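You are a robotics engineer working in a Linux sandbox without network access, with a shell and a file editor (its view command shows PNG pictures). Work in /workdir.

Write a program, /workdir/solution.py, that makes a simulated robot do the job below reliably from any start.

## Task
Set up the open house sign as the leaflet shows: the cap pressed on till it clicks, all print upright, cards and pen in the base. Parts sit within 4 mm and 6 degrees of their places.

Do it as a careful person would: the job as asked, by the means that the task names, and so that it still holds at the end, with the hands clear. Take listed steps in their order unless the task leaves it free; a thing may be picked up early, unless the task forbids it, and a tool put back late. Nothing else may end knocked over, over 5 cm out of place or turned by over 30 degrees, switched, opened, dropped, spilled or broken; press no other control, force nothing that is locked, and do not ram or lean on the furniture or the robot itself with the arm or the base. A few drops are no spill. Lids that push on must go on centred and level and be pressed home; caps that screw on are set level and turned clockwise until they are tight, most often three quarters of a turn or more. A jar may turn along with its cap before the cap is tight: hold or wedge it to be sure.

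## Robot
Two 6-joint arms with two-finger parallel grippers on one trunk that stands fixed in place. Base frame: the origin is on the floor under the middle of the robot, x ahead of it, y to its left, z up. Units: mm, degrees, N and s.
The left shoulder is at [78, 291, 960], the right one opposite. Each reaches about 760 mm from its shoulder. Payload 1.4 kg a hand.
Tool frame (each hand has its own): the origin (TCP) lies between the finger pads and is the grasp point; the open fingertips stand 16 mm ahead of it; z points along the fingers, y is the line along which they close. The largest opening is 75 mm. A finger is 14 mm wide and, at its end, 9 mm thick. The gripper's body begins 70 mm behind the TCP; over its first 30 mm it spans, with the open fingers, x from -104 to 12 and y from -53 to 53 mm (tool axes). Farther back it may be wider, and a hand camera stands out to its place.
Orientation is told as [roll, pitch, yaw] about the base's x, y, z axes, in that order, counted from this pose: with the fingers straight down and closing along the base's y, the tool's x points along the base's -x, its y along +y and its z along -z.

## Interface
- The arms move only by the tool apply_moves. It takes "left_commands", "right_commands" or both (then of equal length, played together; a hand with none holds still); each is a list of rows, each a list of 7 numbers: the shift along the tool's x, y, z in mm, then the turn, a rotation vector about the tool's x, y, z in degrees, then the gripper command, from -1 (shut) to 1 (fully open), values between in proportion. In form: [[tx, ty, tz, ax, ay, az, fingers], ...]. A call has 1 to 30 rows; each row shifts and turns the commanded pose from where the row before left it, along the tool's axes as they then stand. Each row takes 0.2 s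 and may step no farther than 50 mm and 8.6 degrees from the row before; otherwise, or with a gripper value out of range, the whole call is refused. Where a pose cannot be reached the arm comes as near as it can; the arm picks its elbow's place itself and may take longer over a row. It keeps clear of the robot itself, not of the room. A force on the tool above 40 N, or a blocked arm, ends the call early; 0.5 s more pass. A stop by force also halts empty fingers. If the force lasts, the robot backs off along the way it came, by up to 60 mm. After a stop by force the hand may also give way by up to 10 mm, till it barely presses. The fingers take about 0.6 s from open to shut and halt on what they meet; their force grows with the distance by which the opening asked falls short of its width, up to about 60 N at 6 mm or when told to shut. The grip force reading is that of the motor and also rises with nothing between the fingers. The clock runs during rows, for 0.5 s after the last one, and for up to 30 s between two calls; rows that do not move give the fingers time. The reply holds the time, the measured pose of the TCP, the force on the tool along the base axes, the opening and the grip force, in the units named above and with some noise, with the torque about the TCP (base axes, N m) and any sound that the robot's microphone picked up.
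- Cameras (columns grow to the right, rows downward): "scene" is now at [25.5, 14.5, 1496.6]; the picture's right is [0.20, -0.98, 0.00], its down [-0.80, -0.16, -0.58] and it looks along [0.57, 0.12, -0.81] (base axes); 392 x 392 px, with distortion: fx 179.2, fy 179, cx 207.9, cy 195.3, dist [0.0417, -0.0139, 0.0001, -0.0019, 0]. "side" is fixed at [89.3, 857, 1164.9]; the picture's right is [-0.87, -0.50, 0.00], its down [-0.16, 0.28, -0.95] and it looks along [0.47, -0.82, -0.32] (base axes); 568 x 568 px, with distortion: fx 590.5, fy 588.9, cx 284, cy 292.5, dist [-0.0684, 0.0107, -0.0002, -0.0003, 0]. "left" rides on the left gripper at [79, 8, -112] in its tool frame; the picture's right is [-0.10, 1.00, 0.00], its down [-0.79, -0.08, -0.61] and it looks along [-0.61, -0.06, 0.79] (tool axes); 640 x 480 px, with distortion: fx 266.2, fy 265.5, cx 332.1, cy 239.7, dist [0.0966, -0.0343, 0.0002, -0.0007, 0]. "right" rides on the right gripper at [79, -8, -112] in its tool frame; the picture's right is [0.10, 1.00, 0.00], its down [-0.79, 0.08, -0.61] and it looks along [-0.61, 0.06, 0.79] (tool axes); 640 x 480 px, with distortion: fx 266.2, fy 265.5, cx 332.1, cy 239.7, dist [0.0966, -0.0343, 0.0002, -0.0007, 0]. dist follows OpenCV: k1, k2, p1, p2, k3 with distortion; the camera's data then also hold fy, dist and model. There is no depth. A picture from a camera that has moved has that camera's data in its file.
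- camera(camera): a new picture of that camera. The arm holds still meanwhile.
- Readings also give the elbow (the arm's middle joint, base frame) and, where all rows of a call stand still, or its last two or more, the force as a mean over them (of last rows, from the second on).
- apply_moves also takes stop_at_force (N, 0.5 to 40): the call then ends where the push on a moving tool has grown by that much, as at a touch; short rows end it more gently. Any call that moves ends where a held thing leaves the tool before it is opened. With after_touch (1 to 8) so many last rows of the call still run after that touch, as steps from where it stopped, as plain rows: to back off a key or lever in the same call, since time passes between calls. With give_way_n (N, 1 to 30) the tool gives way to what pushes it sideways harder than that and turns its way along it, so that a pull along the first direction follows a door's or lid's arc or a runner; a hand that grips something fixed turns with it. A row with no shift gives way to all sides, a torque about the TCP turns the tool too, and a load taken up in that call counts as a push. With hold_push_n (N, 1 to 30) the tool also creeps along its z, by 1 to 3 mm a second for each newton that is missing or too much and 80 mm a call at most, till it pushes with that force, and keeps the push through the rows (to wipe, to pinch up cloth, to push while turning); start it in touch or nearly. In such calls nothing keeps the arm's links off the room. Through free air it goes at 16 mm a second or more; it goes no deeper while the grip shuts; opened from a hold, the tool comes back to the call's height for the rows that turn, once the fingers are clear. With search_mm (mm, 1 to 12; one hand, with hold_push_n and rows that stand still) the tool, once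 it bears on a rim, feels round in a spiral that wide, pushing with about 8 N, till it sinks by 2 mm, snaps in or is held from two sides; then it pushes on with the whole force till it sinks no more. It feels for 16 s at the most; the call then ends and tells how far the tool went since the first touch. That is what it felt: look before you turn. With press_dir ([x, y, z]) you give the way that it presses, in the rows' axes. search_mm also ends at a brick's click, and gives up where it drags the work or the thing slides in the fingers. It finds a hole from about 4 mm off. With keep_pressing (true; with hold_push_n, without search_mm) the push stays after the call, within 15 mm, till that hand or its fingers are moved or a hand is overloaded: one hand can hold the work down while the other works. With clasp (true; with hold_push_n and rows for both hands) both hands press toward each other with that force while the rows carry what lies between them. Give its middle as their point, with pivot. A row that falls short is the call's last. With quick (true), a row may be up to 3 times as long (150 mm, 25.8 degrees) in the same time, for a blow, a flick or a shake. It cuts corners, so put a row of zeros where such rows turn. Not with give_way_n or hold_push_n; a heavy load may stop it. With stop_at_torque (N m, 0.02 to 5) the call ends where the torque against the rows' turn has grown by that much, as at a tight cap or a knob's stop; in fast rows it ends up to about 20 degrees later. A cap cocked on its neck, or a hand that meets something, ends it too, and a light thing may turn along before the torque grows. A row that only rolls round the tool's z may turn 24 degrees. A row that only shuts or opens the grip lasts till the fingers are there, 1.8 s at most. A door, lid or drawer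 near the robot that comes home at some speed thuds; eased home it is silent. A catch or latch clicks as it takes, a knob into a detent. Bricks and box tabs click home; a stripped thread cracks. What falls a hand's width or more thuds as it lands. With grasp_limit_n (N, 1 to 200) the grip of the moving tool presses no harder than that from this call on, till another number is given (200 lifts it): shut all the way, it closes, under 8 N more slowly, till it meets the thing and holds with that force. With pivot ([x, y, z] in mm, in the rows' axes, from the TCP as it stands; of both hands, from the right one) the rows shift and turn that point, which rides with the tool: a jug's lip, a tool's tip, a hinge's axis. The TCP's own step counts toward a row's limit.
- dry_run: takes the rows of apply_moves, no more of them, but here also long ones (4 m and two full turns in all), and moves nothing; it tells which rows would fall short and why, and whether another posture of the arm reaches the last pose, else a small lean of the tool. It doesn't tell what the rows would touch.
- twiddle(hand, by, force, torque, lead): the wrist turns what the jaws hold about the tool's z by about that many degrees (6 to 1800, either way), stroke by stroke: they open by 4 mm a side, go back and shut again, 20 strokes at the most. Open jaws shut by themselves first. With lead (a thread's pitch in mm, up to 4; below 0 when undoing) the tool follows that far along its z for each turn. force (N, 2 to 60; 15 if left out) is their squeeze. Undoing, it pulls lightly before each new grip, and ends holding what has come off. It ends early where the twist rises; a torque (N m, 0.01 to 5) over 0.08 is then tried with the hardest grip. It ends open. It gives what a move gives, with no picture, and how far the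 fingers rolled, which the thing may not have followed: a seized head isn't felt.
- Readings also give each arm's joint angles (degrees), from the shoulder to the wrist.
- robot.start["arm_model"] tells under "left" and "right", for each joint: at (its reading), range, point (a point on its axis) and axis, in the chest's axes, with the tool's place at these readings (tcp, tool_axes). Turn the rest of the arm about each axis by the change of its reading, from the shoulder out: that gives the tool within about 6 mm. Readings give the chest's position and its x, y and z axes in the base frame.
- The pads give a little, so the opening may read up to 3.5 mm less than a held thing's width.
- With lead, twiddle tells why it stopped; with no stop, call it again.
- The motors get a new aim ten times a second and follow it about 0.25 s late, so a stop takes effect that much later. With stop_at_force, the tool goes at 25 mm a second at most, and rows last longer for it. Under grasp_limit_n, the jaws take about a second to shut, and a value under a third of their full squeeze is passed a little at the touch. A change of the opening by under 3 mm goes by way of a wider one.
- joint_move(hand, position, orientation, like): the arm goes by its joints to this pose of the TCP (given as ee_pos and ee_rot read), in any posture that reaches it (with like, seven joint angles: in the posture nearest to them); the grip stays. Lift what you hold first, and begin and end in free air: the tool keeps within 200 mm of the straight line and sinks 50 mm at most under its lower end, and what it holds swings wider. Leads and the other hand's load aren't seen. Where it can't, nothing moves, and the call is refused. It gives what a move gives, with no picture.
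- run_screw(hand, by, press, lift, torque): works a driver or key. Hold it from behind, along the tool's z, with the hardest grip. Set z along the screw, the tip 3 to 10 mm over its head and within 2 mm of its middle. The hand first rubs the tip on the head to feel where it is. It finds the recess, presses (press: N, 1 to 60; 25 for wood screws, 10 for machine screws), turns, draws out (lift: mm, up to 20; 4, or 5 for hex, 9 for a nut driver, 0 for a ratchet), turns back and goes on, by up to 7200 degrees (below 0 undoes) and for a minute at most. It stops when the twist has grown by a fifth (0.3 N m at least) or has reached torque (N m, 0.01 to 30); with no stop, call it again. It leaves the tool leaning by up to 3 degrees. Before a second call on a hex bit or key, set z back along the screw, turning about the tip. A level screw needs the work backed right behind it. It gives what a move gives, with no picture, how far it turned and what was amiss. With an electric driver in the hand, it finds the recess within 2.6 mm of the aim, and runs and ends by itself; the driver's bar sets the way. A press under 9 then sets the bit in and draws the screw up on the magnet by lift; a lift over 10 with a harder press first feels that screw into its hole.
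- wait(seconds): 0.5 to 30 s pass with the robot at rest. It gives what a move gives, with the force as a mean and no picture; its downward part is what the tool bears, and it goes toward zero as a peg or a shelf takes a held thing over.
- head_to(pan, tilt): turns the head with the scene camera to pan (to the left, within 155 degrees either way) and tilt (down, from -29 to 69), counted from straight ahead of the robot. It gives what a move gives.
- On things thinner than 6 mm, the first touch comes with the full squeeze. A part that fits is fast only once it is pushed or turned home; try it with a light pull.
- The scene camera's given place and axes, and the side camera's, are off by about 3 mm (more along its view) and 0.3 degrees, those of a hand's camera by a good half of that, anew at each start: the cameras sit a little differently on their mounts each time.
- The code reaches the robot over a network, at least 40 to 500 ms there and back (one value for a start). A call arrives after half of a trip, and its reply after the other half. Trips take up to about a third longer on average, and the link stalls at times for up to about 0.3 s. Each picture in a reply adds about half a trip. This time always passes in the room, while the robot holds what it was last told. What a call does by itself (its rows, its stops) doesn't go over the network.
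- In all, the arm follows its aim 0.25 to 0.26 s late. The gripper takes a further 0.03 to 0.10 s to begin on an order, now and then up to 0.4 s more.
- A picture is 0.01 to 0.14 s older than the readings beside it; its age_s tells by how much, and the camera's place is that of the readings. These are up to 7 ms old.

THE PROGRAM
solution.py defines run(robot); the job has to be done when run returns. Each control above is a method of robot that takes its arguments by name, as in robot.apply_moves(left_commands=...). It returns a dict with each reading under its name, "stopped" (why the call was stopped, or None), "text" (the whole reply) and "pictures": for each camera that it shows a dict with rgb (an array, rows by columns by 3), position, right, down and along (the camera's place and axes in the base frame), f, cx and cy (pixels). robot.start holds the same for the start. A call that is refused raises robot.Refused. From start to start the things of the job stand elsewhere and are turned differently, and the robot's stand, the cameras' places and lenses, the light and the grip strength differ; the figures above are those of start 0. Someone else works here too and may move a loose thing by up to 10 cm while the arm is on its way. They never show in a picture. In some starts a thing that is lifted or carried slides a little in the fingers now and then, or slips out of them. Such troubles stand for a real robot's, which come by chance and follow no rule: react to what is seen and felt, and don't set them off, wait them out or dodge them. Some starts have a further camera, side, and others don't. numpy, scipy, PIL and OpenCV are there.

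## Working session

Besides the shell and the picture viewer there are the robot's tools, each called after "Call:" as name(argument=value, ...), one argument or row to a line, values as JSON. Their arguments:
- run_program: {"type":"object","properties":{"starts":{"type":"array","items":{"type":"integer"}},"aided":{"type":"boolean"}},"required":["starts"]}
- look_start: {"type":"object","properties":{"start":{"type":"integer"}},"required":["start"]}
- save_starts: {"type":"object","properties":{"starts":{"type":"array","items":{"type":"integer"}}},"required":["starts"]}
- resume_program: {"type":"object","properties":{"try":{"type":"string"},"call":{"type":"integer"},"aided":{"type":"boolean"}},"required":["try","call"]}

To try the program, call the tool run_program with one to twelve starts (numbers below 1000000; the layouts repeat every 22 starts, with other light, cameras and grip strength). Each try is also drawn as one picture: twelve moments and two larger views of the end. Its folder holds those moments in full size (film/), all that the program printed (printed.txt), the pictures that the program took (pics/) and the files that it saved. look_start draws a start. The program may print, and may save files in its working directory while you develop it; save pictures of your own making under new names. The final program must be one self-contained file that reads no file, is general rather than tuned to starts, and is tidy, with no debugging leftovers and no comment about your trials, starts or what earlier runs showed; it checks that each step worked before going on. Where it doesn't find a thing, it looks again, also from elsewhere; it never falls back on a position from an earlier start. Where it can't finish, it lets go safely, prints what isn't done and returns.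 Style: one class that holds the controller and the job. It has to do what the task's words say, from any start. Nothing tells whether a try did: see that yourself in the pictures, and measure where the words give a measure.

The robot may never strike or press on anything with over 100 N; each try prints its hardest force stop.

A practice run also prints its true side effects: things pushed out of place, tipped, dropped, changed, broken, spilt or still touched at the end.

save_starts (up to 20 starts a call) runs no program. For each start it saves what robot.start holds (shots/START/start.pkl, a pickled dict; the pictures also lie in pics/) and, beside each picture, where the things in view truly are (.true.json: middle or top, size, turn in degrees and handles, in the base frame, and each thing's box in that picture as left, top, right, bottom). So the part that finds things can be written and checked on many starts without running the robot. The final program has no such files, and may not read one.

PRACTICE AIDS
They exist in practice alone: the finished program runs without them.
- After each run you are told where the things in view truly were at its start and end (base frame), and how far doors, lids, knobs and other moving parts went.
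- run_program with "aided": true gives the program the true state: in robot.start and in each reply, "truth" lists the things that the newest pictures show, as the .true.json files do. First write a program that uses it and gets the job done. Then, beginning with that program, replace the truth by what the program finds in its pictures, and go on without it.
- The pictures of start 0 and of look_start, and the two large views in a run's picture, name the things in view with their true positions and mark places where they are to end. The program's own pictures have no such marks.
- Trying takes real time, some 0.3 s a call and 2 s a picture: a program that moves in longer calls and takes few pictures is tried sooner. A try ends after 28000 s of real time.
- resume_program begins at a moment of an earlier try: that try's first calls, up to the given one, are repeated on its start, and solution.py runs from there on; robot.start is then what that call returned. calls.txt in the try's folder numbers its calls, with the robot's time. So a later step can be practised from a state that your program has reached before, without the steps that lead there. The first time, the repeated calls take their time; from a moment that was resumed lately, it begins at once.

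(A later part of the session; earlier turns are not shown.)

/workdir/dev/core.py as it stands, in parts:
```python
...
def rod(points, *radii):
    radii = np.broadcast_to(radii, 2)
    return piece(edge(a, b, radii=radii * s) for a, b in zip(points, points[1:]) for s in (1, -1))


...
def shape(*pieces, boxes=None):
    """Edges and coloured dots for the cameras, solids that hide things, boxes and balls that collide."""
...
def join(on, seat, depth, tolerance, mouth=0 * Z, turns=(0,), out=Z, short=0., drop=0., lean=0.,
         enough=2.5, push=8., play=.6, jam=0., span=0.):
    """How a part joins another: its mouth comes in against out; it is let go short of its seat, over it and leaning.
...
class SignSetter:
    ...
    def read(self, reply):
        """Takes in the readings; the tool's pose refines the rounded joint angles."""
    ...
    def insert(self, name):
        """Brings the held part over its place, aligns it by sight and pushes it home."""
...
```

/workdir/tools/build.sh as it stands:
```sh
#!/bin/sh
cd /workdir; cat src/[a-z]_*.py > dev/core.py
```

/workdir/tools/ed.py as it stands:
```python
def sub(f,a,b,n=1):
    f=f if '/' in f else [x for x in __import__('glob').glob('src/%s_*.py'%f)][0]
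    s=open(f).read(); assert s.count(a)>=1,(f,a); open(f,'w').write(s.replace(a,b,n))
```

```bash
cd /workdir && for n in 300 626 725 1374 1636; do sed -n "$((n-1)),$((n+1))p" solution.py; echo ---; done; sed -n 1585,1690p solution.py
```

```text
    'cards': shape(block(-44.5, 44.5, -8, 8, 0, 51, 'white'), paint('navy', -Y, (0, -8, 41), (-2, -8, 40), (2, -8, 40))),
    'pen': shape(rod([Z, 9 * Z], 1.2, 4), rod([9 * Z, 18 * Z], 4, 5.75), rod([18 * Z, 127 * Z], 5.75), rod([128 * Z, 133 * Z], 5.3, 2.8),
                 piece(edge(z * Z + 5.4 * v - 2.5 * u, z * Z + 5.4 * v + 2.5 * u, v, v)
---
        eye, sight = picture['lens'][:3, 3], picture['lens'][:3, 3] - carry(pose, model.centre)
        if inside.all() and unit(sight) @ pose[:3, 1] * side > .2 and not hidden(eye, spots.reshape(-1, 3), picture['solids']).any():
            lead += picture['colour'][at][..., 0].sum(2).min(1) @ (1, -1) / (sight @ sight)
---
                       pinches(X, 11.5, [(0, 0, z) for z in (60, 80)], Y, range(-30, 31, 15), 3, room=6, cost=3.),
                       *[pinches(carry(turn(Z, roll), X), 11.5, [(0, 0, z)], carry(turn(Z, roll), Y), range(-60, 61, 30), 7, cost=1.)
                         for roll in (90., 180., 270.) for z in (50, 110)]),
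---
    def way_out(self, hand):
        """Joint angles that lead the arm into the open, hardly nearer to anything than it is; None if none are needed or found."""
        start, gap = self.q[hand], self.clearance(hand, self.q[hand])
---
            direct = min((picks[hand] + joins[hand].min(0)).min() for hand in HANDS)
            passed_on = min(np.min(list(picks.values())), 20) + np.min(np.array(list(joins.values()))[..., GRASPS[name].cost < 3]) + 8
            total += min(direct, passed_on)
---
                for g in np.flatnonzero(wanted):
                    total = giving[:, g, None] + taking[OTHER[h]] + both[g] + grasps.cost
                    for at in np.argsort(total.min(1))[:8]:
                        other = total[at].argmin()
                        if total[at, other] < worth[h][g] and self.arms_apart(h, *air[at] @ grips[[g, other]]):
                            worth[h][g], moves[h][g] = total[at, other], (air[at], other)
                    if laying[:, g].min(initial=np.inf) < worth[h][g]:
                        worth[h][g], moves[h][g] = laying[:, g].min(), (table[laying[:, g].argmin()], None)
        raise Setback('no way to bring it to its place')

    def best_drag(self, name, ends):
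        """The hand, its press and the poses through which to drag a part to where it can be picked up, or else nearer."""
        model, things, presses = SHAPES[name], self.things(name), PRESSES[name]
        (left, _, bottom), (right, back, top) = model.boxes[0]
        plate = np.mgrid[left:right:13j, -back:back:6j, 8:9] if name == 'base' else np.mgrid[left:right:9j, :1, bottom:top:6j]
        plate = plate.reshape(3, -1).T

        def touches(poses, margin):
            return sum((box_distance(carry(inverse(pose) @ poses, plate), SHAPES[other].boxes) < margin).sum(-1)
                       for other, pose in things.items())

        flat = level(name, self.pose[name], shift(TABLE * Z) @ RESTS[name][name in STANDS])
        pivot = carry(flat, SOCKET if name == 'base' else model.centre)
        moves = self.rng.normal(size=(1500, 1, 3)) * (70, 70, 45) * np.linspace(0, 1, 9)[:, None]
        if name == 'base':     # it trails behind its socket
            moves[..., 2] = np.degrees(np.cross(pivot - flat[:3, 3], moves)[..., 2] / TRAIL ** 2)
        slides = shift(pivot + moves * (1, 1, 0)) @ turn(Z, moves[..., 2]) @ shift(-pivot)
        ways, lands = slides @ self.pose[name], slides[:, -1] @ flat
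        corners = carry(lands, model.corners)[..., :2]
        cost = (touches(lands, 8) + 4 * np.diff(touches(ways, 1)).clip(0).sum(1)
                + abs(np.linalg.norm(moves[:, -1], axis=1) - 50) / 15
                + np.maximum(self.area[0] - corners, corners - self.area[1]).max((1, 2)).clip(0))
        ways, lands, cost = [each[np.argsort(cost)[:500]] for each in (ways, lands, cost)]
        picking = [self.handling(name, hand, lands, GRASPS[name].grip, 45 * Z, things) + GRASPS[name].cost
                   + ends[hand].clip(max=15) for hand in HANDS]
        cost += np.hstack(picking).min(1).clip(max=np.linalg.norm(carry(lands, model.centre)[:, :2], axis=1) / 12)
        raised = abs((self.pose[name] - flat) @ presses.grip @ shift(FINGERTIP * Z))[:, 2, 3]
        tools = ways[:, None, ::2] @ presses.grip[:, None]
        cost = np.array([self.effort(hand, tools, presses.opening, things) for hand in HANDS]) + cost[:, None]
        cost += raised / 2 + 6 * (1 + (flat @ presses.grip)[:, 2, 2])
        if np.isinf(cost.min()):
            raise Setback('there is no way to drag it')
        hand, way, press = np.unravel_index(cost.argmin(), cost.shape)
        return HANDS[hand], press, ways[way]

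    def outlook(self, base, bound=np.inf):
        """What the whole job would cost with the base at this pose."""
        things, total = dict(self.things(), base=base), 0
        for name, join in JOINS.items():
            picks, joins = self.picking(name, things), self.joining(name, things)
            direct = min((picks[hand] + joins[hand].min(0)).min() for hand in HANDS)
            passed_on = min(np.min(list(picks.values())), 20) + np.min(np.array(list(joins.values()))[..., GRASPS[name].cost < 3]) + 8
            total += min(direct, passed_on)
            if total > bound:
                return np.inf
            things[name] = things[join.on] @ join.seat
        return total

    def prospect(self):
        """What the whole job would cost with the base left as it is."""
        standing = not self.held_by and self.pose['base'][2, 2] > np.cos(np.radians(2.5))
        return self.outlook(self.pose['base']) if standing else np.inf

    def better_places(self):
        """The places by which to take the base, one grasp each, if the job gains more than that costs."""
        best, bound = [], self.prospect()
        if bound < EASY_JOB:
            return best
        places = self.free_places('base', [UPRIGHT], 700, 6)
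        cost = np.hstack(list(self.placing('base', places).values())) + 1
        price = (np.hstack(list(self.starting('base').values())) + cost).min(1) + 4
        ways = [[place] for place in places]
        for _ in range(2 * bool(ways)):
            taken_at = price[:, None] + cost
            offers, vias = taken_at.min(0) + cost, taken_at.argmin(0)
            ways = [ways[vias[offer.argmin()]] + way[-1:] if offer.min() < old else way
                    for offer, old, way in zip(offers, price, ways)]
            price = np.minimum(price, offers.min(1))
        facing_first = sorted(np.flatnonzero(np.isfinite(price)), key=lambda i: places[i, 1, 0] > -.1)
        for i in facing_first[:150]:
            total = price[i] + self.outlook(places[i], bound - price[i])
            if total < bound:
                best, bound = ways[i], total
        return best

    # ------------------------------------------------------------ watching the work

    def lookouts(self, hand, point, offsets, others=None):
        """Of camera poses at these offsets from the point, those in free reach; the fingers leave the point in view."""
        count = len(offsets)
        ray = np.c_[self.rng.uniform((-.5, -.55), (.5, -.1), (count, 2)), np.ones(count)]
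        lenses = frame(point + offsets, -offsets, self.rng.normal(size=(count, 3))) @ inverse(frame(0 * Z, ray, X))
        q, room = self.joints_for(hand, lenses @ inverse(self.cameras[hand]['mount']))
        usable = np.flatnonzero(room > 5)[:700]
        usable = usable[self.clearance(hand, q[usable], others) > 28]
        return lenses[usable], q[usable], abs(q[usable] - self.q[hand]) @ SWEEP

    def overlook(self, hand, point, slant):
        """Takes this hand to where it looks down on a point of the table, from so far beside it. Returns whether it did."""
        offsets = slant + self.rng.normal(size=(12000, 3)) * (70, 70, 45) + 350 * Z
        lenses, q, way = self.lookouts(hand, point, offsets)
        local = carry(inverse(lenses), point)
        cost = (np.linalg.norm(lenses[:, :3, 3] - point - slant - 350 * Z, axis=1) + way / 3
                + 300 * np.linalg.norm(local[:, :2] / local[:, 2:] - (0, -.35), axis=1) + 100 * lenses[:, :3, 1] @ unit(slant))
        return self.go_to_one(hand, q[np.argsort(cost)[:4]])
```

```bash
cd /workdir && sed -n 1826,1870p solution.py; sed -n 1990,2235p solution.py
```

```text
        self.slide(hand, self.tool(hand) @ shift(-40 * Z), 5)

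    def carry_to(self, name, pose):
        hand = self.held_by[name]
        self.travel(hand, self.joints_for(hand, pose @ inverse(self.pose[name]), True)[0])
        self.may_have_slid(name)
        self.confirm(name, hand)

    def lay(self, name, pose):
        """Sets the held part down on the table."""
        hand = self.held_by[name]
        self.carry_to(name, shift(45 * Z) @ pose)
        self.slide(hand, shift(12 * Z) @ pose @ inverse(self.pose[name]), 4, learn=False)
        with contextlib.suppress(Setback):     # meeting the table may stop the move
            self.slide(hand, shift(-3 * Z) @ pose @ inverse(self.pose[name]), 4, learn=False)
        self.release(name, level(name, self.where(name), pose), spread((3, 3, .2), (.05, .05, 2)))
        self.look(hand, name)

    def drag(self, name, hand, press, way):
        """Draws a part along a way over the table, with the fingertips pressed on its face or set into the base's socket."""
        grip, self.opening[hand] = PRESSES[name].grip[press], PRESSES[name].opening[press]
        self.travel(hand, self.joints_for(hand, shift(30 * Z) @ self.pose[name] @ grip, True)[0])
        self.confirm(name, hand)
        self.slide(hand, self.pose[name] @ grip, 4)
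        q = self.joints_for(hand, shift(-(13 if name == 'base' else 5) * Z) @ way @ grip, True)[0]
        path = np.vstack([q[:1]] * 4 + [np.linspace(a, b, 6)[1:] for a, b in zip(q, q[1:])])
        start, end = (way[[0, -1]] @ grip)[:, :3, 3]
        self.drive(hand, path, learn=False, extra=self.force_aim(hand, start, 3 * unit(end - start) - 5 * Z))
        self.put(name, way[-1], spread(8, 4))
        self.slide(hand, shift(60 * Z) @ way[-1] @ grip, 5)
        self.opening[hand] = OPEN
        self.find_again(name, [self.look(hand)] + self.look_over(carry(way[-2], SHAPES[name].centre), [hand]))

    def offset(self, name, pose, side=0):
        """Where the part's mouth, or a side of it, is from this pose of it in its join: along the way out, and across it."""
        join = JOINS[name]
        point = join.mouth + side * join.span * X
        miss = carry(inverse(self.where(join.on)) @ self.where(name), point) - carry(pose, point)
        return miss @ join.out, miss - (miss @ join.out) * join.out

    def lack(self, name, pose):
        """How far the worse side of the part's mouth stands out of this pose in its join."""
        return max(self.offset(name, pose, side)[0] for side in (-1, 1))

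    def askew(self, name):
            stuck = before - along < 3
            if self.clicked or name != 'cap' and along < (join.enough - 1 if stuck else 1):
                break
            force = force + (1 if force < 0 else 2) if stuck else -1

    def place_base(self):
        """Sets the base where the arms can build the sign on it; from where it cannot be gripped, it is first dragged."""
        for _ in range(3):
            if self.prospect() < np.inf or np.isfinite(list(self.starting('base').values())).any():
                break
            self.drag('base', *self.best_drag('base', dict.fromkeys(HANDS, np.zeros(1))))
        for place in self.better_places():
            if not self.held_by:
                starts, ends = self.starting('base'), self.placing('base', place[None])
                self.take('base', *self.first_move('base', starts, {hand: ends[hand][0] for hand in HANDS})[:2])
            self.lay('base', place)
        if self.held_by:
            self.set_aside('base')

    def bring(self, name):
        """Takes a part to its place in the sign, by as many grasps as it takes."""
        for other in self.held_by.keys() - {name}:
            self.set_aside(other)
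        for _ in range(8):
            ends = {hand: cost.min(0) for hand, cost in self.joining(name, self.things(name)).items()}
            try:
                hand, grasp, move = self.first_move(name, self.starting(name), ends)
            except Setback:
                if name in self.held_by or name not in PRESSES or abs(self.pose[name][2, 1]) < .7:
                    raise
                self.drag(name, *self.best_drag(name, ends))
                continue
            try:
                if name not in self.held_by:
                    self.take(name, hand, grasp)
                elif move is None:
                    return self.insert(name)
                elif move[1] is None:
                    self.lay(name, move[0])
                else:
                    self.carry_to(name, move[0])
                    hand, grasp = OTHER[hand], move[1]
                    self.take(name, hand, grasp)
            except Setback:
                self.distrust(name, hand, grasp)
                raise
        raise Setback('too many grasps')

    # ------------------------------------------------------------ finding things

    def survey(self):
        """Pictures of the whole table from above, by each free hand in turn."""
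        pictures = []
        for hand, spots in (('left', ((360, 180), (560, 180), (560, 450), (360, 480))),
                            ('right', ((360, -170), (560, -130), (540, 110), (370, 110)))):
            if not self.load_of(hand):
                self.park(OTHER[hand])
                for x, y in spots:
                    if self.overlook(hand, np.array([x, y, TABLE]), -X * (x - 120) / 2):
                        pictures.append(self.look(hand))
        return pictures

    def look_over(self, point, hands):
        """A picture of the table round a point, from a new side, by the first of the hands that gets there."""
        for hand in hands:
            if not self.load_of(hand):
                if np.linalg.norm(self.tool(OTHER[hand])[:2, 3] - point[:2]) < 280:
                    self.park(OTHER[hand])
                slant = unit(SHOULDER[hand] * (1, 1, 0) - point * (1, 1, 0)) * 150
                if self.overlook(hand, np.r_[point[:2], TABLE], carry(turn(Z, self.rng.uniform(-60, 60)), slant)):
                    return [self.look(hand)]
        return []

    def find(self, name, pictures, rests):
        """Searches for a thing, and adds pictures from elsewhere till one match stands out."""
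        for attempt in range(7):
            if pictures:
                self.prepare(pictures, *self.with_borne(name), *STANDS.get(name, ())[:1])
                match, rival = self.search(name, pictures, rests, self.area is not None)
                if match.score > max(FOUND * (1.4 - .2 * min(attempt, 3)), (1.5 - .08 * attempt) * rival.score):
                    if self.accept(name, match, pictures) > SURE_FIT or self.area is None:
                        return
                    self.forget(name)
            if not pictures or attempt == 3:
                pictures += self.survey()
            else:
                point = carry((match, rival)[attempt % 4 == 1].pose, SHAPES[name].centre)
                pictures += self.look_over(point, HANDS[::1 if (point[1] > 0) == (attempt % 4 != 2) else -1])
        raise Setback('the %s is not to be found' % name)

    def find_everything(self):
        """Ties the cameras together by the base, then finds the other things."""
        self.pose.clear()
        self.start_filter()
        self.read(self.robot.head_to(pan=12, tilt=52))
        pictures = self.survey()
        for hand in HANDS:
            for _ in range(4):
                if self.calibrate(hand, pictures):
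                    break
                pictures += self.look_over(self.pose['base'][:3, 3] if self.pose else np.array([480., 140, 0]), [hand])
            else:
                raise Setback('the base is not to be found')
        for hand in HANDS:
            self.park(hand)
        pictures.append(self.look('scene'))
        for name in list(AS_LAID_OUT)[1:]:
            self.find(name, pictures, RESTS.get(name, [AS_LAID_OUT[name]])[:1])
        self.prepare(pictures)
        self.mark_area()
        self.keep_out = SURROUNDINGS
        self.clutter = [(low, high) for low, high in clutter_boxes(pictures) if ((low + high)[:2] / 2 > self.area[0]).all()]

    def forget(self, name):
        """Gives up what is known of a thing and of those that it bears."""
        for each in self.pose.keys() & self.with_borne(name):
            self.lost_at[each] = self.where(each)
            del self.pose[each]
            self.held_by.pop(each, None)
        self.sign = [each for each in self.sign if each in self.pose or each == 'base']

    def find_again(self, name, pictures):
        """Searches for a part that is gone; the sign goes along with its base."""
        if name != 'base':
            self.forget(name)
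        if name == 'base' or not self.shows_in_place(name):
            self.find(name, pictures, RESTS[name] + ON_BASE.get(name, []))

    def shows_in_place(self, name):
        """Whether a part that was lost near its place is found there; unless it is all the way in, it counts as loose."""
        join = JOINS[name]
        if join.on not in self.sign:
            return False
        seat = self.where(join.on) @ join.seat
        if name not in self.once_joined and apart(self.lost_at[name], seat, join.mouth)[0] > join.depth + 40:
            return False
        self.put(name, seat, spread(2, 2))
        if not self.shows(name):
            self.pose.pop(name)
        elif (name in self.once_joined or self.offset(name, join.seat)[0] < join.enough) and not self.needs_redoing(name):
            self.sign.append(name)
        return name in self.pose

    def shows(self, name):
        """Goes to look at a part from near by. Returns whether it is where it is thought to be."""
        point = carry(self.where(name), SHAPES[name].centre)
        for hand in sorted(HANDS, key=lambda hand: np.linalg.norm(self.tool(hand)[:3, 3] - point)) * 2:
            self.may_have_moved(name, .5)
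            if not self.load_of(hand):
                self.watch(hand, name, 'base' if name != 'base' else 'leaflet', point, None)
            if self.sees(hand, name):
                return True
        return False

    def take_stock(self):
        """After a setback: sees what the hands still hold, and finds whatever is no longer where it was."""
        for name, hand in list(self.held_by.items()):
            if not self.grips_it(hand, name, self.grasp):
                self.forget(name)
        for hand in HANDS:
            if not self.load_of(hand):
                self.withdraw(hand)
        mishaps = self.mishaps[self.at_hand]
        for name in list(self.held_by):
            if mishaps % (6 if name in STANDS else 3) == 0 or not self.shows(name):
                self.set_aside(name)
        if mishaps % 2 and all(name in self.pose for name in GRASPS) and self.shows('base') and self.shows(self.at_hand):
            return
        pictures = self.survey()
        for name in GRASPS:
            best = max([picture['quality'].get(name, 0) for picture in pictures] + [0])
            loose = name == self.at_hand and name not in self.sign and name not in self.held_by
            suspect = loose and (best < CLEAR_FIT or mishaps > 2)
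            if name not in self.pose or suspect or best <= GOOD_FIT and (best or name == self.at_hand) and not self.shows(name):
                self.find_again(name, pictures)

    # ------------------------------------------------------------ the job

    def withdraw(self, hand):
        """Opens the hand a little and draws it back, if it is close to something."""
        self.grip(hand, min(self.width[hand] + 12, OPEN))
        tools = np.array([self.tool(hand), self.tool(hand) @ shift(-35 * Z), shift(35 * Z) @ self.tool(hand)])
        q, room = self.joints_for(hand, tools)
        gaps = np.where(room > 0, self.clearance(hand, q), -np.inf)
        if gaps[0] < 15 and gaps.argmax():
            self.slide(hand, tools[gaps.argmax()], 5)

    def set_aside(self, name):
        """Lays a held part on a free spot of the table, in one of its rests or else as it is held; the pen would roll there."""
        as_held = lying(name, shift(-self.where(name)[:3, 3]) @ self.where(name))
        choices = [self.free_places(name, rests, 300) for rests in (RESTS[name][name in STANDS:], [as_held])]
        if name == 'pen':
            choices.insert(0, self.pose['pen rest'] @ inverse(STANDS['pen'][1]) @ JOINS['pen'].turns)
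        for places in choices:
            cost = self.placing(name, places)[self.held_by[name]][:, self.grasp]
            if np.isfinite(cost).any():
                return self.lay(name, places[cost.argmin()])

    def work(self):
        """Does what is still to do."""
        if self.area is None:
            self.find_everything()
        if self.sign == ['base'] and self.held_by.keys() <= {'base'}:
            self.at_hand = 'base'
            self.place_base()
        for name in JOINS:
            if name not in self.sign:
                self.at_hand = name
                self.bring(name)
        for name in JOINS:
            self.at_hand = name
            self.check(name)
        self.at_hand = None

    def run(self):
        """Works till the job is done; whatever goes wrong, the next attempt starts from what is seen."""
        self.take_over()
        for attempt in range(ATTEMPTS):
            try:
                if attempt and self.area is not None:
                    self.take_stock()
                self.work()
                break
            except Exception as setback:
                print('Setback with the %s: %s.' % (self.at_hand or 'first look', setback))
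                self.mishaps[self.at_hand] += 1
                if self.mishaps[self.at_hand] >= ATTEMPTS / 2:
                    break
        self.finish()

    def finish(self):
        """Lets go of everything, takes the hands aside and tells what is not done."""
        for name in list(self.held_by):
            with contextlib.suppress(Setback, self.robot.Refused):
                self.set_aside(name)
            if name in self.held_by:
                self.forget(name)
        for step, hand in itertools.product((self.withdraw, self.park), HANDS):
            with contextlib.suppress(Setback, self.robot.Refused):
                step(hand)
        missing = [name for name in JOINS if name not in self.sign or name == self.at_hand or self.askew(name)]
        print('Not in place: %s.' % ', '.join(missing) if missing else 'The sign is set up.')


def run(robot):
    SignSetter(robot).run()
```

```bash
cd /workdir && cat > /tmp/e1.py <<'EOF'
import sys
sys.path.insert(0,'tools')
from ed import sub
sub('b', """    'pen': shape(rod([Z, 9 * Z], 1.2, 4), rod([9 * Z, 18 * Z], 4, 5.75), rod([18 * Z, 127 * Z], 5.75), rod([128 * Z, 133 * Z], 5.3, 2.8),
""", """    'pen': shape(rod([Z, 9 * Z], 1.2, 4), rod([9 * Z, 18 * Z], 4, 5.75), rod([18 * Z, 127 * Z], 5.75),
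                 rod([128 * Z, 133 * Z], 5.3, 2.8),
""")
EOF
python /tmp/e1.py && sh tools/build.sh && cp dev/core.py solution.py && python -c "import ast;ast.parse(open('solution.py').read())" && cp solution.py /tmp/sol_043.py
```

```text
(no output)
```

Call:
run_program(
  starts=[387,388,391,394,402,386],
)

```text
start 387: the program ran to its end; ended at 957 s after 471 calls; force stops 0; side effects: none; picture: runs/043_start387/film.png
truly, at the start (base frame, mm): sign base middle [490.0, 204.0, 759.0], turned 33.0 degrees; sign post middle [516.0, 386.0, 753.0], turned -83.0 degrees; sign arm middle [465.0, 496.0, 763.0], turned -2.0 degrees; sign panel middle [652.0, -18.0, 815.0], turned -75.0 degrees; open house strip middle [598.0, -33.0, 767.0], turned -75.0 degrees; business card pack middle [483.0, 13.0, 748.0], turned -91.0 degrees; pen middle [437.0, -117.0, 756.0], turned -75.0 degrees; post cap middle [418.0, 611.0, 758.0], turned 63.0 degrees; pen rest middle [437.0, -117.0, 747.0], turned -75.0 degrees
truly, at the end (base frame, mm): sign base middle [468.0, 259.0, 759.0], turned -13.0 degrees; sign post middle [387.0, 299.0, 873.0], turned -103.0 degrees; sign arm middle [468.0, 275.0, 966.0], turned -13.0 degrees; sign panel middle [496.0, 266.0, 893.0], turned -13.0 degrees; open house strip middle [502.0, 273.0, 987.0], turned -12.0 degrees; business card pack middle [457.0, 231.0, 789.0], turned -13.0 degrees; pen middle [559.0, 208.0, 812.0], turned 67.0 degrees; post cap middle [389.0, 299.0, 1002.0], turned -13.0 degrees; silk gladiolus middle [524.0, 725.0, 776.0], turned -90.0 degrees
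truly, parts that move: chandelier switch turns from -24 (shut) to 24 (open) degrees: 24 at the start, 24 to 24 on the way, 24 at the end
Setback with the base: the base has been moved.
The sign is set up.

start 388: the program ran to its end; ended at 1002 s after 440 calls; force stops 0; side effects: none; picture: runs/043_start388/film.png
truly, at the start (base frame, mm): sign base middle [531.0, 176.0, 759.0], turned -23.0 degrees; sign post middle [541.0, 348.0, 753.0], turned -86.0 degrees; sign arm middle [319.0, 189.0, 763.0], turned 105.0 degrees; sign panel middle [580.0, -55.0, 815.0], turned -116.0 degrees; open house strip middle [530.0, -30.0, 767.0], turned -116.0 degrees; business card pack middle [307.0, -31.0, 748.0], turned -88.0 degrees; pen middle [385.0, -156.0, 756.0], turned -61.0 degrees; post cap middle [390.0, 473.0, 758.0], turned -105.0 degrees; pen rest middle [385.0, -156.0, 747.0], turned -61.0 degrees; slotted holder middle [555.0, -42.0, 749.0], turned -116.0 degrees
truly, at the end (base frame, mm): sign base middle [530.0, 177.0, 759.0], turned -22.0 degrees; sign post middle [457.0, 230.0, 873.0], turned -112.0 degrees; sign arm middle [532.0, 193.0, 966.0], turned -22.0 degrees; sign panel middle [559.0, 179.0, 893.0], turned -22.0 degrees; open house strip middle [566.0, 186.0, 987.0], turned -22.0 degrees; business card pack middle [514.0, 151.0, 789.0], turned -22.0 degrees; pen middle [612.0, 111.0, 812.0], turned -42.0 degrees; post cap middle [459.0, 229.0, 1002.0], turned -113.0 degrees; silk gladiolus middle [474.0, 675.0, 776.0], turned -90.0 degrees; silk gladiolus middle [474.0, 750.0, 776.0], turned -90.0 degrees; stem rest middle [466.0, 750.0, 759.0], turned -90.0 degrees
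truly, parts that move: chandelier switch turns from -24 (shut) to 24 (open) degrees: 24 at the start, 24 to 24 on the way, 24 at the end
The sign is set up.

start 391: the program ran to its end; ended at 1099 s after 487 calls; force stops 0; side effects: none; picture: runs/043_start391/film.png
truly, at the start (base frame, mm): sign base middle [568.0, 58.0, 759.0], turned -83.0 degrees; sign post middle [450.0, 234.0, 753.0], turned -86.0 degrees; sign arm middle [490.0, 307.0, 763.0], turned 0.0 degrees; sign panel middle [606.0, -204.0, 815.0], turned -89.0 degrees; open house strip middle [550.0, -205.0, 767.0], turned -89.0 degrees; business card pack middle [377.0, -176.0, 748.0], turned -78.0 degrees; pen middle [387.0, -312.0, 756.0], turned -80.0 degrees; post cap middle [432.0, 405.0, 758.0], turned -106.0 degrees; pen rest middle [387.0, -312.0, 747.0], turned -80.0 degrees; slotted holder middle [578.0, -205.0, 749.0], turned -89.0 degrees
truly, at the end (base frame, mm): sign base middle [400.0, 22.0, 759.0], turned -78.0 degrees; sign post middle [402.0, 113.0, 873.0], turned -78.0 degrees; sign arm middle [415.0, 30.0, 966.0], turned -78.0 degrees; sign panel middle [419.0, -2.0, 893.0], turned -78.0 degrees; open house strip middle [427.0, -1.0, 987.0], turned -78.0 degrees; business card pack middle [370.0, 21.0, 789.0], turned -77.0 degrees; pen middle [392.0, -82.0, 812.0], turned -2.0 degrees; post cap middle [403.0, 111.0, 1002.0], turned -168.0 degrees; pen rest middle [386.0, -312.0, 747.0], turned -80.0 degrees; silk gladiolus middle [524.0, 525.0, 776.0], turned -90.0 degrees; stem rest middle [516.0, 600.0, 759.0], turned -90.0 degrees; silk gladiolus middle [524.0, 600.0, 776.0], turned -90.0 degrees; silk gladiolus middle [524.0,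 675.0, 776.0], turned -90.0 degrees
truly, parts that move: chandelier switch turns from -24 (shut) to 24 (open) degrees: 24 at the start, 24 to 24 on the way, 24 at the end
Setback with the base: the base has been moved.
Setback with the strip: the way is out of reach.
The sign is set up.

start 394: the program ran to its end; ended at 1270 s after 599 calls; force stops 0; side effects: none; picture: runs/043_start394/film.png
truly, at the start (base frame, mm): sign base middle [460.0, 196.0, 759.0], turned -174.0 degrees; sign post middle [379.0, 357.0, 753.0], turned -90.0 degrees; sign arm middle [505.0, 438.0, 763.0], turned -166.0 degrees; sign panel middle [570.0, -121.0, 815.0], turned -89.0 degrees; open house strip middle [514.0, -122.0, 767.0], turned -89.0 degrees; business card pack middle [394.0, -66.0, 748.0], turned -68.0 degrees; pen middle [302.0, -211.0, 756.0], turned -100.0 degrees; post cap middle [258.0, 150.0, 758.0], turned 124.0 degrees; pen rest middle [302.0, -211.0, 747.0], turned -100.0 degrees; leaflet middle [719.0, 83.0, 873.0], turned -89.0 degrees; slotted holder middle [542.0, -122.0, 749.0], turned -89.0 degrees
truly, at the end (base frame, mm): sign base middle [460.0, 196.0, 759.0], turned -174.0 degrees; sign post middle [550.0, 184.0, 873.0], turned -174.0 degrees; sign arm middle [466.0, 180.0, 966.0], turned -174.0 degrees; sign panel middle [434.0, 180.0, 893.0], turned -174.0 degrees; open house strip middle [433.0, 170.0, 987.0], turned -174.0 degrees; business card pack middle [463.0, 226.0, 789.0], turned -174.0 degrees; pen middle [357.0, 214.0, 812.0], turned -66.0 degrees; post cap middle [548.0, 184.0, 1002.0], turned -83.0 degrees; silk gladiolus middle [424.0, 625.0, 776.0], turned -90.0 degrees; silk gladiolus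 middle [424.0, 700.0, 776.0], turned -90.0 degrees; stem rest middle [416.0, 700.0, 759.0], turned -90.0 degrees; silk gladiolus middle [424.0, 775.0, 776.0], turned -90.0 degrees; pen rest middle [302.0, -210.0, 747.0], turned -100.0 degrees
truly, parts that move: chandelier switch turns from -24 (shut) to 24 (open) degrees: 24 at the start, 24 to 24 on the way, 24 at the end
Setback with the cap: it is not where it was.
The sign is set up.

start 402: the program ran to its end; ended at 1279 s after 546 calls; force stops 0; side effects: none; picture: runs/043_start402/film.png
truly, at the start (base frame, mm): sign base middle [555.0, 35.0, 759.0], turned 57.0 degrees; sign post middle [527.0, 226.0, 753.0], turned -96.0 degrees; sign arm middle [559.0, 299.0, 763.0], turned 3.0 degrees; sign panel middle [624.0, -213.0, 815.0], turned -96.0 degrees; open house strip middle [569.0, -207.0, 767.0], turned -96.0 degrees; business card pack middle [375.0, -55.0, 748.0], turned -96.0 degrees; pen middle [457.0, -296.0, 756.0], turned -109.0 degrees; post cap middle [373.0, 320.0, 758.0], turned 16.0 degrees; pen rest middle [457.0, -296.0, 747.0], turned -109.0 degrees
truly, at the end (base frame, mm): sign base middle [481.0, 75.0, 759.0], turned -19.0 degrees; sign post middle [405.0, 125.0, 873.0], turned -109.0 degrees; sign arm middle [483.0, 91.0, 966.0], turned -19.0 degrees; sign panel middle [511.0, 78.0, 893.0], turned -19.0 degrees; open house strip middle [517.0, 86.0, 987.0], turned -19.0 degrees; business card pack middle [467.0, 48.0, 789.0], turned -19.0 degrees; pen middle [565.0, 14.0, 812.0], turned -26.0 degrees; post cap middle [407.0, 124.0, 1002.0], turned 70.0 degrees; silk gladiolus middle [474.0, 525.0, 776.0], turned -90.0 degrees; silk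 gladiolus middle [474.0, 600.0, 776.0], turned -90.0 degrees; stem rest middle [466.0, 600.0, 759.0], turned -90.0 degrees; silk gladiolus middle [474.0, 675.0, 776.0], turned -90.0 degrees; pen rest middle [457.0, -296.0, 747.0], turned -109.0 degrees
truly, parts that move: chandelier switch turns from -24 (shut) to 24 (open) degrees: 24 at the start, 24 to 24 on the way, 24 at the end
Setback with the base: the hand does not get there.
Setback with the cards: the fingers do not get round it.
The sign is set up.

start 386: the program ran to its end; ended at 1142 s after 447 calls; force stops 0; side effects: none; picture: runs/043_start386/film.png
truly, at the start (base frame, mm): sign base middle [537.0, 47.0, 759.0], turned -89.0 degrees; sign post middle [516.0, 229.0, 753.0], turned -87.0 degrees; sign arm middle [579.0, 341.0, 763.0], turned -8.0 degrees; sign panel middle [648.0, -232.0, 815.0], turned -111.0 degrees; open house strip middle [596.0, -212.0, 767.0], turned -111.0 degrees; business card pack middle [404.0, -168.0, 748.0], turned -113.0 degrees; pen middle [458.0, -288.0, 756.0], turned -110.0 degrees; post cap middle [366.0, 373.0, 758.0], turned -111.0 degrees; pen rest middle [458.0, -288.0, 747.0], turned -110.0 degrees
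truly, at the end (base frame, mm): sign base middle [453.0, 78.0, 759.0], turned -11.0 degrees; sign post middle [371.0, 117.0, 873.0], turned -101.0 degrees; sign arm middle [452.0, 95.0, 967.0], turned -11.0 degrees; sign panel middle [482.0, 85.0, 894.0], turned -11.0 degrees; open house strip middle [486.0, 93.0, 988.0], turned -11.0 degrees; business card pack middle [442.0, 50.0, 789.0], turned -11.0 degrees; pen middle [547.0, 31.0, 812.0], turned -19.0 degrees; post cap middle [373.0, 117.0, 1002.0], turned 169.0 degrees; silk gladiolus middle [524.0, 525.0, 776.0], turned -90.0 degrees; stem rest middle [516.0, 600.0, 759.0], turned -90.0 degrees; silk gladiolus middle [524.0, 600.0, 776.0], turned -90.0 degrees; silk gladiolus middle [524.0, 675.0, 776.0], turned -90.0 degrees; pen rest middle [458.0, -289.0, 747.0], turned -107.0 degrees
The sign is set up.
```

```bash
cd /workdir && cat > /tmp/rel.py <<'EOF'
import numpy as np
rows = {
387: [(468,259,759,-13),(387,299,873,-103),(468,275,966,-13),(496,266,893,-13),(502,273,987,-12),(457,231,789,-13),(559,208,812,0),(389,299,1002,-13)],
388: [(530,177,759,-22),(457,230,873,-112),(532,193,966,-22),(559,179,893,-22),(566,186,987,-22),(514,151,789,-22),(612,111,812,0),(459,229,1002,-113)],
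391: [(400,22,759,-78),(402,113,873,-78),(415,30,966,-78),(419,-2,893,-78),(427,-1,987,-78),(370,21,789,-77),(392,-82,812,0),(403,111,1002,-168)],
394: [(460,196,759,-174),(550,184,873,-174),(466,180,966,-174),(434,180,893,-174),(433,170,987,-174),(463,226,789,-174),(357,214,812,0),(548,184,1002,-83)],
402: [(481,75,759,-19),(405,125,873,-109),(483,91,966,-19),(511,78,893,-19),(517,86,987,-19),(467,48,789,-19),(565,14,812,0),(407,124,1002,70)],
386: [(453,78,759,-11),(371,117,873,-101),(452,95,967,-11),(482,85,894,-11),(486,93,988,-11),(442,50,789,-11),(547,31,812,0),(373,117,1002,169)],
}
print('post arm panel strip cards pen cap')
for s,r in rows.items():
    r=np.array(r,float); a=np.radians(r[0,3]); R=np.array([[np.cos(a),np.sin(a)],[-np.sin(a),np.cos(a)]])
    print(s,' '.join('(%5.0f %4.0f %4.0f)'%(*(R@(p[:2]-r[0,:2])),p[2]-r[0,2]) for p in r[1:]))
EOF
python /tmp/rel.py; grep -n -i "click" runs/043_start*/calls.txt | cut -c1-150 | head -12
```

```text
post arm panel strip cards pen cap
387 (  -88   21  114) (   -4   16  207) (   26   13  134) (   30   21  228) (   -4  -30   30) (  100  -29   53) (  -86   21  243)
388 (  -88   22  114) (   -4   16  207) (   26   13  134) (   30   22  228) (   -5  -30   30) (  101  -30   53) (  -85   22  243)
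391 (  -89   21  114) (   -5   16  207) (   27   14  134) (   28   22  228) (   -5  -30   30) (  100  -29   53) (  -86   21  243)
394 (  -88   21  114) (   -4   17  207) (   28   13  134) (   30   23  228) (   -6  -30   30) (  101  -29   53) (  -86   21  243)
402 (  -88   23  114) (   -3   16  207) (   27   13  134) (   30   22  228) (   -4  -30   30) (   99  -30   53) (  -86   22  243)
386 (  -88   23  114) (   -4   16  208) (   27   12  135) (   30   21  229) (   -5  -30   30) (  101  -28   53) (  -86   23  243)
```

View /workdir/runs/043_start394/film.png

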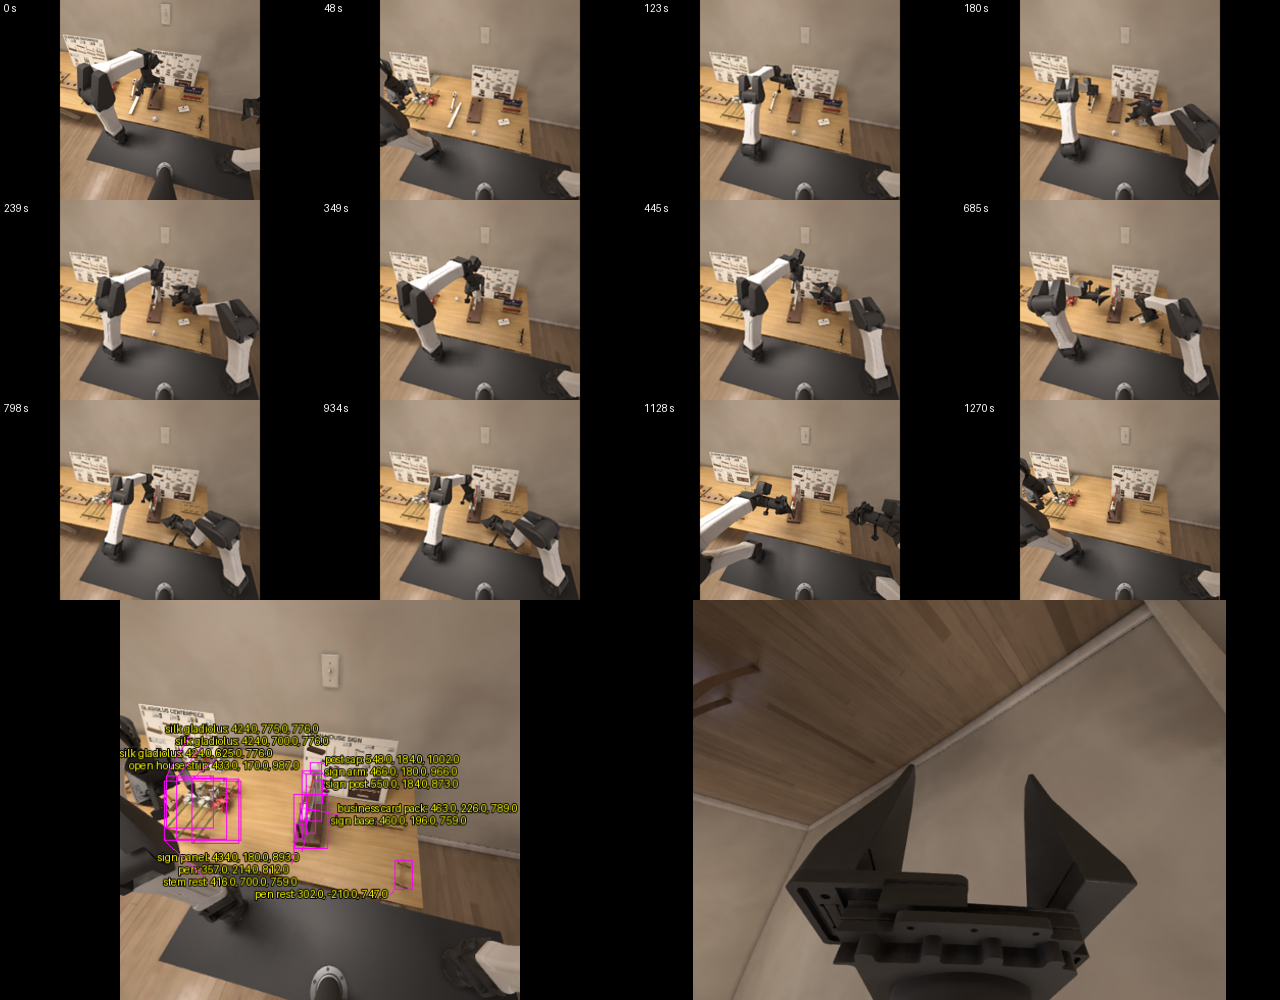

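Call:
run_program(
  starts=[389,390,392,393,395,396],
)

```text
start 389: the program ran to its end; ended at 1102 s after 444 calls; force stops 0; side effects: none; picture: runs/044_start389/film.png
truly, at the start (base frame, mm): sign base middle [420.0, 218.0, 759.0], turned -146.0 degrees; sign post middle [360.0, 371.0, 753.0], turned -86.0 degrees; sign arm middle [613.0, 539.0, 763.0], turned 39.0 degrees; sign panel middle [550.0, -61.0, 815.0], turned -89.0 degrees; open house strip middle [494.0, -62.0, 767.0], turned -89.0 degrees; business card pack middle [288.0, -6.0, 748.0], turned -66.0 degrees; pen middle [300.0, -113.0, 756.0], turned -69.0 degrees; post cap middle [428.0, 638.0, 758.0], turned 57.0 degrees; pen rest middle [300.0, -113.0, 747.0], turned -69.0 degrees; slotted holder middle [522.0, -61.0, 749.0], turned -89.0 degrees; leaflet middle [686.0, 180.0, 873.0], turned -90.0 degrees
truly, at the end (base frame, mm): sign base middle [420.0, 218.0, 759.0], turned -146.0 degrees; sign post middle [506.0, 249.0, 873.0], turned -56.0 degrees; sign arm middle [433.0, 207.0, 966.0], turned -146.0 degrees; sign panel middle [405.0, 192.0, 893.0], turned -146.0 degrees; open house strip middle [409.0, 184.0, 987.0], turned -146.0 degrees; business card pack middle [408.0, 246.0, 789.0], turned -146.0 degrees; pen middle [321.0, 187.0, 812.0], turned -151.0 degrees; post cap middle [504.0, 248.0, 1002.0], turned 35.0 degrees; silk gladiolus middle [424.0, 725.0, 776.0], turned -90.0 degrees; silk gladiolus middle [424.0, 800.0, 776.0], turned -90.0 degrees; stem rest middle [416.0, 800.0, 759.0], turned -90.0 degrees
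truly, parts that move: chandelier switch turns from -24 (shut) to 24 (open) degrees: 24 at the start, 24 to 24 on the way, 24 at the end
Setback with the pen: it is not where it was.
The sign is set up.

start 390: the program ran to its end; ended at 1057 s after 464 calls; force stops 0; side effects: none; picture: runs/044_start390/film.png
truly, at the start (base frame, mm): sign base middle [450.0, 150.0, 759.0], turned -12.0 degrees; sign post middle [486.0, 262.0, 753.0], turned -89.0 degrees; sign arm middle [651.0, 356.0, 763.0], turned -9.0 degrees; sign panel middle [548.0, -128.0, 815.0], turned -80.0 degrees; open house strip middle [493.0, -137.0, 767.0], turned -80.0 degrees; business card pack middle [379.0, -131.0, 748.0], turned -76.0 degrees; pen middle [353.0, -257.0, 756.0], turned -113.0 degrees; post cap middle [394.0, 408.0, 758.0], turned 6.0 degrees; pen rest middle [353.0, -257.0, 747.0], turned -113.0 degrees; slotted holder middle [521.0, -132.0, 749.0], turned -80.0 degrees; silk gladiolus middle [474.0, 575.0, 776.0], turned -90.0 degrees; stem rest middle [466.0, 650.0, 759.0], turned -90.0 degrees; silk gladiolus middle [474.0, 650.0, 776.0], turned -90.0 degrees; silk gladiolus middle [474.0, 725.0, 776.0], turned -90.0 degrees; leaflet middle [724.0, -21.0, 873.0], turned -94.0 degrees
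truly, at the end (base frame, mm): sign base middle [450.0, 150.0, 759.0], turned -12.0 degrees; sign post middle [368.0, 190.0, 873.0], turned -102.0 degrees; sign arm middle [449.0, 166.0, 966.0], turned -12.0 degrees; sign panel middle [478.0, 157.0, 893.0], turned -12.0 degrees; open house strip middle [482.0, 164.0, 987.0], turned -12.0 degrees; business card pack middle [438.0, 122.0, 789.0], turned -12.0 degrees; pen middle [541.0, 99.0, 812.0], turned -17.0 degrees; post cap middle [370.0, 189.0, 1002.0], turned -12.0 degrees; silk gladiolus middle [474.0, 575.0, 776.0], turned -90.0 degrees; silk gladiolus middle [474.0, 650.0, 776.0], turned -90.0 degrees; stem rest middle [466.0, 650.0, 759.0], turned -90.0 degrees; silk gladiolus middle [474.0, 725.0, 776.0], turned -90.0 degrees; pen rest middle [352.0, -254.0, 747.0], turned -113.0 degrees
truly, parts that move: chandelier switch turns from -24 (shut) to 24 (open) degrees: 24 at the start, 24 to 24 on the way, 24 at the end
Setback with the pen: the fingers do not get round it.
The sign is set up.

start 392: the program ran to its end; ended at 1094 s after 456 calls; force stops 0; side effects: none; picture: runs/044_start392/film.png
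truly, at the start (base frame, mm): sign base middle [556.0, 99.0, 759.0], turned 141.0 degrees; sign post middle [571.0, 276.0, 753.0], turned -84.0 degrees; sign arm middle [491.0, 367.0, 763.0], turned 6.0 degrees; sign panel middle [696.0, -213.0, 815.0], turned -108.0 degrees; open house strip middle [643.0, -196.0, 767.0], turned -108.0 degrees; business card pack middle [483.0, -90.0, 748.0], turned -65.0 degrees; pen middle [484.0, -266.0, 756.0], turned -116.0 degrees; post cap middle [475.0, 474.0, 758.0], turned 134.0 degrees; pen rest middle [484.0, -266.0, 747.0], turned -116.0 degrees; silk gladiolus middle [574.0, 575.0, 776.0], turned -90.0 degrees; stem rest middle [566.0, 650.0, 759.0], turned -90.0 degrees; silk gladiolus middle [574.0, 650.0, 776.0], turned -90.0 degrees
truly, at the end (base frame, mm): sign base middle [501.0, 90.0, 759.0], turned -26.0 degrees; sign post middle [431.0, 148.0, 873.0], turned -116.0 degrees; sign arm middle [504.0, 106.0, 966.0], turned -26.0 degrees; sign panel middle [531.0, 90.0, 893.0], turned -26.0 degrees; open house strip middle [536.0, 97.0, 987.0], turned -26.0 degrees; business card pack middle [483.0, 66.0, 789.0], turned -26.0 degrees; pen middle [578.0, 20.0, 812.0], turned -12.0 degrees; post cap middle [433.0, 147.0, 1002.0], turned 64.0 degrees; silk gladiolus middle [574.0, 575.0, 776.0], turned -90.0 degrees; stem rest middle [566.0, 650.0, 759.0], turned -90.0 degrees; silk gladiolus middle [574.0, 650.0, 776.0], turned -90.0 degrees; pen rest middle [483.0, -267.0, 747.0], turned -116.0 degrees
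The sign is set up.

start 393: the program ran to its end; ended at 1103 s after 515 calls; force stops 0; side effects: none; picture: runs/044_start393/film.png
truly, at the start (base frame, mm): sign base middle [514.0, 136.0, 759.0], turned -11.0 degrees; sign post middle [515.0, 309.0, 753.0], turned -82.0 degrees; sign arm middle [560.0, 433.0, 763.0], turned 11.0 degrees; sign panel middle [621.0, -65.0, 815.0], turned -77.0 degrees; open house strip middle [566.0, -77.0, 767.0], turned -77.0 degrees; business card pack middle [366.0, -96.0, 748.0], turned -82.0 degrees; pen middle [480.0, -224.0, 756.0], turned -93.0 degrees; post cap middle [460.0, 521.0, 758.0], turned 157.0 degrees; pen rest middle [480.0, -224.0, 747.0], turned -93.0 degrees; silk gladiolus middle [524.0, 625.0, 776.0], turned -90.0 degrees; stem rest middle [516.0, 700.0, 759.0], turned -90.0 degrees; silk gladiolus middle [524.0, 700.0, 776.0], turned -90.0 degrees
truly, at the end (base frame, mm): sign base middle [513.0, 136.0, 759.0], turned -11.0 degrees; sign post middle [431.0, 175.0, 873.0], turned -101.0 degrees; sign arm middle [512.0, 153.0, 966.0], turned -11.0 degrees; sign panel middle [541.0, 144.0, 893.0], turned -11.0 degrees; open house strip middle [547.0, 152.0, 987.0], turned -11.0 degrees; business card pack middle [502.0, 109.0, 789.0], turned -11.0 degrees; pen middle [606.0, 88.0, 812.0], turned -34.0 degrees; post cap middle [433.0, 174.0, 1002.0], turned 80.0 degrees; silk gladiolus middle [524.0, 625.0, 776.0], turned -90.0 degrees; silk gladiolus middle [524.0, 700.0, 776.0], turned -90.0 degrees; stem rest middle [516.0, 700.0, 759.0], turned -90.0 degrees
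truly, parts that move: chandelier switch turns from -24 (shut) to 24 (open) degrees: 24 at the start, 24 to 24 on the way, 24 at the end
Setback with the panel: it is not where it was.
The sign is set up.

start 395: the program ran to its end; ended at 1312 s after 570 calls; force stops 0; side effects: none; picture: runs/044_start395/film.png
truly, at the start (base frame, mm): sign base middle [467.0, 180.0, 759.0], turned 11.0 degrees; sign post middle [485.0, 392.0, 753.0], turned -81.0 degrees; sign arm middle [355.0, 545.0, 763.0], turned -13.0 degrees; sign panel middle [590.0, -35.0, 815.0], turned -111.0 degrees; open house strip middle [538.0, -15.0, 767.0], turned -111.0 degrees; business card pack middle [346.0, 6.0, 748.0], turned -101.0 degrees; pen middle [349.0, -105.0, 756.0], turned -76.0 degrees; post cap middle [268.0, 294.0, 758.0], turned 173.0 degrees; pen rest middle [349.0, -105.0, 747.0], turned -76.0 degrees; slotted holder middle [564.0, -25.0, 749.0], turned -111.0 degrees
truly, at the end (base frame, mm): sign base middle [466.0, 181.0, 759.0], turned 10.0 degrees; sign post middle [375.0, 187.0, 873.0], turned -80.0 degrees; sign arm middle [459.0, 196.0, 966.0], turned 10.0 degrees; sign panel middle [489.0, 198.0, 893.0], turned 10.0 degrees; open house strip middle [491.0, 208.0, 987.0], turned 10.0 degrees; business card pack middle [466.0, 151.0, 789.0], turned 10.0 degrees; pen middle [570.0, 169.0, 812.0], turned 104.0 degrees; post cap middle [377.0, 187.0, 1002.0], turned -80.0 degrees; silk gladiolus middle [424.0, 725.0, 776.0], turned -90.0 degrees; silk gladiolus middle [424.0, 800.0, 776.0], turned -90.0 degrees; stem rest middle [416.0, 800.0, 759.0], turned -90.0 degrees
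truly, parts that move: chandelier switch turns from -24 (shut) to 24 (open) degrees: 24 at the start, 24 to 24 on the way, 24 at the end
Setback with the post: it is not where it was.
Setback with the pen: it does not go in.
The sign is set up.

start 396: the program ran to its end; ended at 1014 s after 480 calls; force stops 0; side effects: none; picture: runs/044_start396/film.png
truly, at the start (base frame, mm): sign base middle [569.0, 104.0, 759.0], turned -88.0 degrees; sign post middle [543.0, 281.0, 753.0], turned -87.0 degrees; sign arm middle [535.0, 366.0, 763.0], turned 10.0 degrees; sign panel middle [583.0, -196.0, 815.0], turned -70.0 degrees; open house strip middle [531.0, -216.0, 767.0], turned -70.0 degrees; business card pack middle [340.0, -43.0, 748.0], turned -75.0 degrees; pen middle [382.0, -146.0, 756.0], turned -81.0 degrees; post cap middle [438.0, 131.0, 758.0], turned 102.0 degrees; pen rest middle [382.0, -146.0, 747.0], turned -81.0 degrees; slotted holder middle [557.0, -206.0, 749.0], turned -70.0 degrees
truly, at the end (base frame, mm): sign base middle [512.0, 21.0, 759.0], turned -12.0 degrees; sign post middle [430.0, 60.0, 873.0], turned -102.0 degrees; sign arm middle [511.0, 37.0, 966.0], turned -12.0 degrees; sign panel middle [540.0, 28.0, 893.0], turned -12.0 degrees; open house strip middle [545.0, 36.0, 987.0], turned -12.0 degrees; business card pack middle [501.0, -7.0, 789.0], turned -12.0 degrees; pen middle [604.0, -30.0, 812.0], turned -54.0 degrees; post cap middle [432.0, 60.0, 1002.0], turned 169.0 degrees; silk gladiolus middle [474.0, 575.0, 776.0], turned -90.0 degrees; silk gladiolus middle [474.0, 650.0, 776.0], turned -90.0 degrees; stem rest middle [466.0, 650.0, 759.0], turned -90.0 degrees; silk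 gladiolus middle [474.0, 725.0, 776.0], turned -90.0 degrees
truly, parts that move: chandelier switch turns from -24 (shut) to 24 (open) degrees: 24 at the start, 24 to 24 on the way, 24 at the end
The sign is set up.
```

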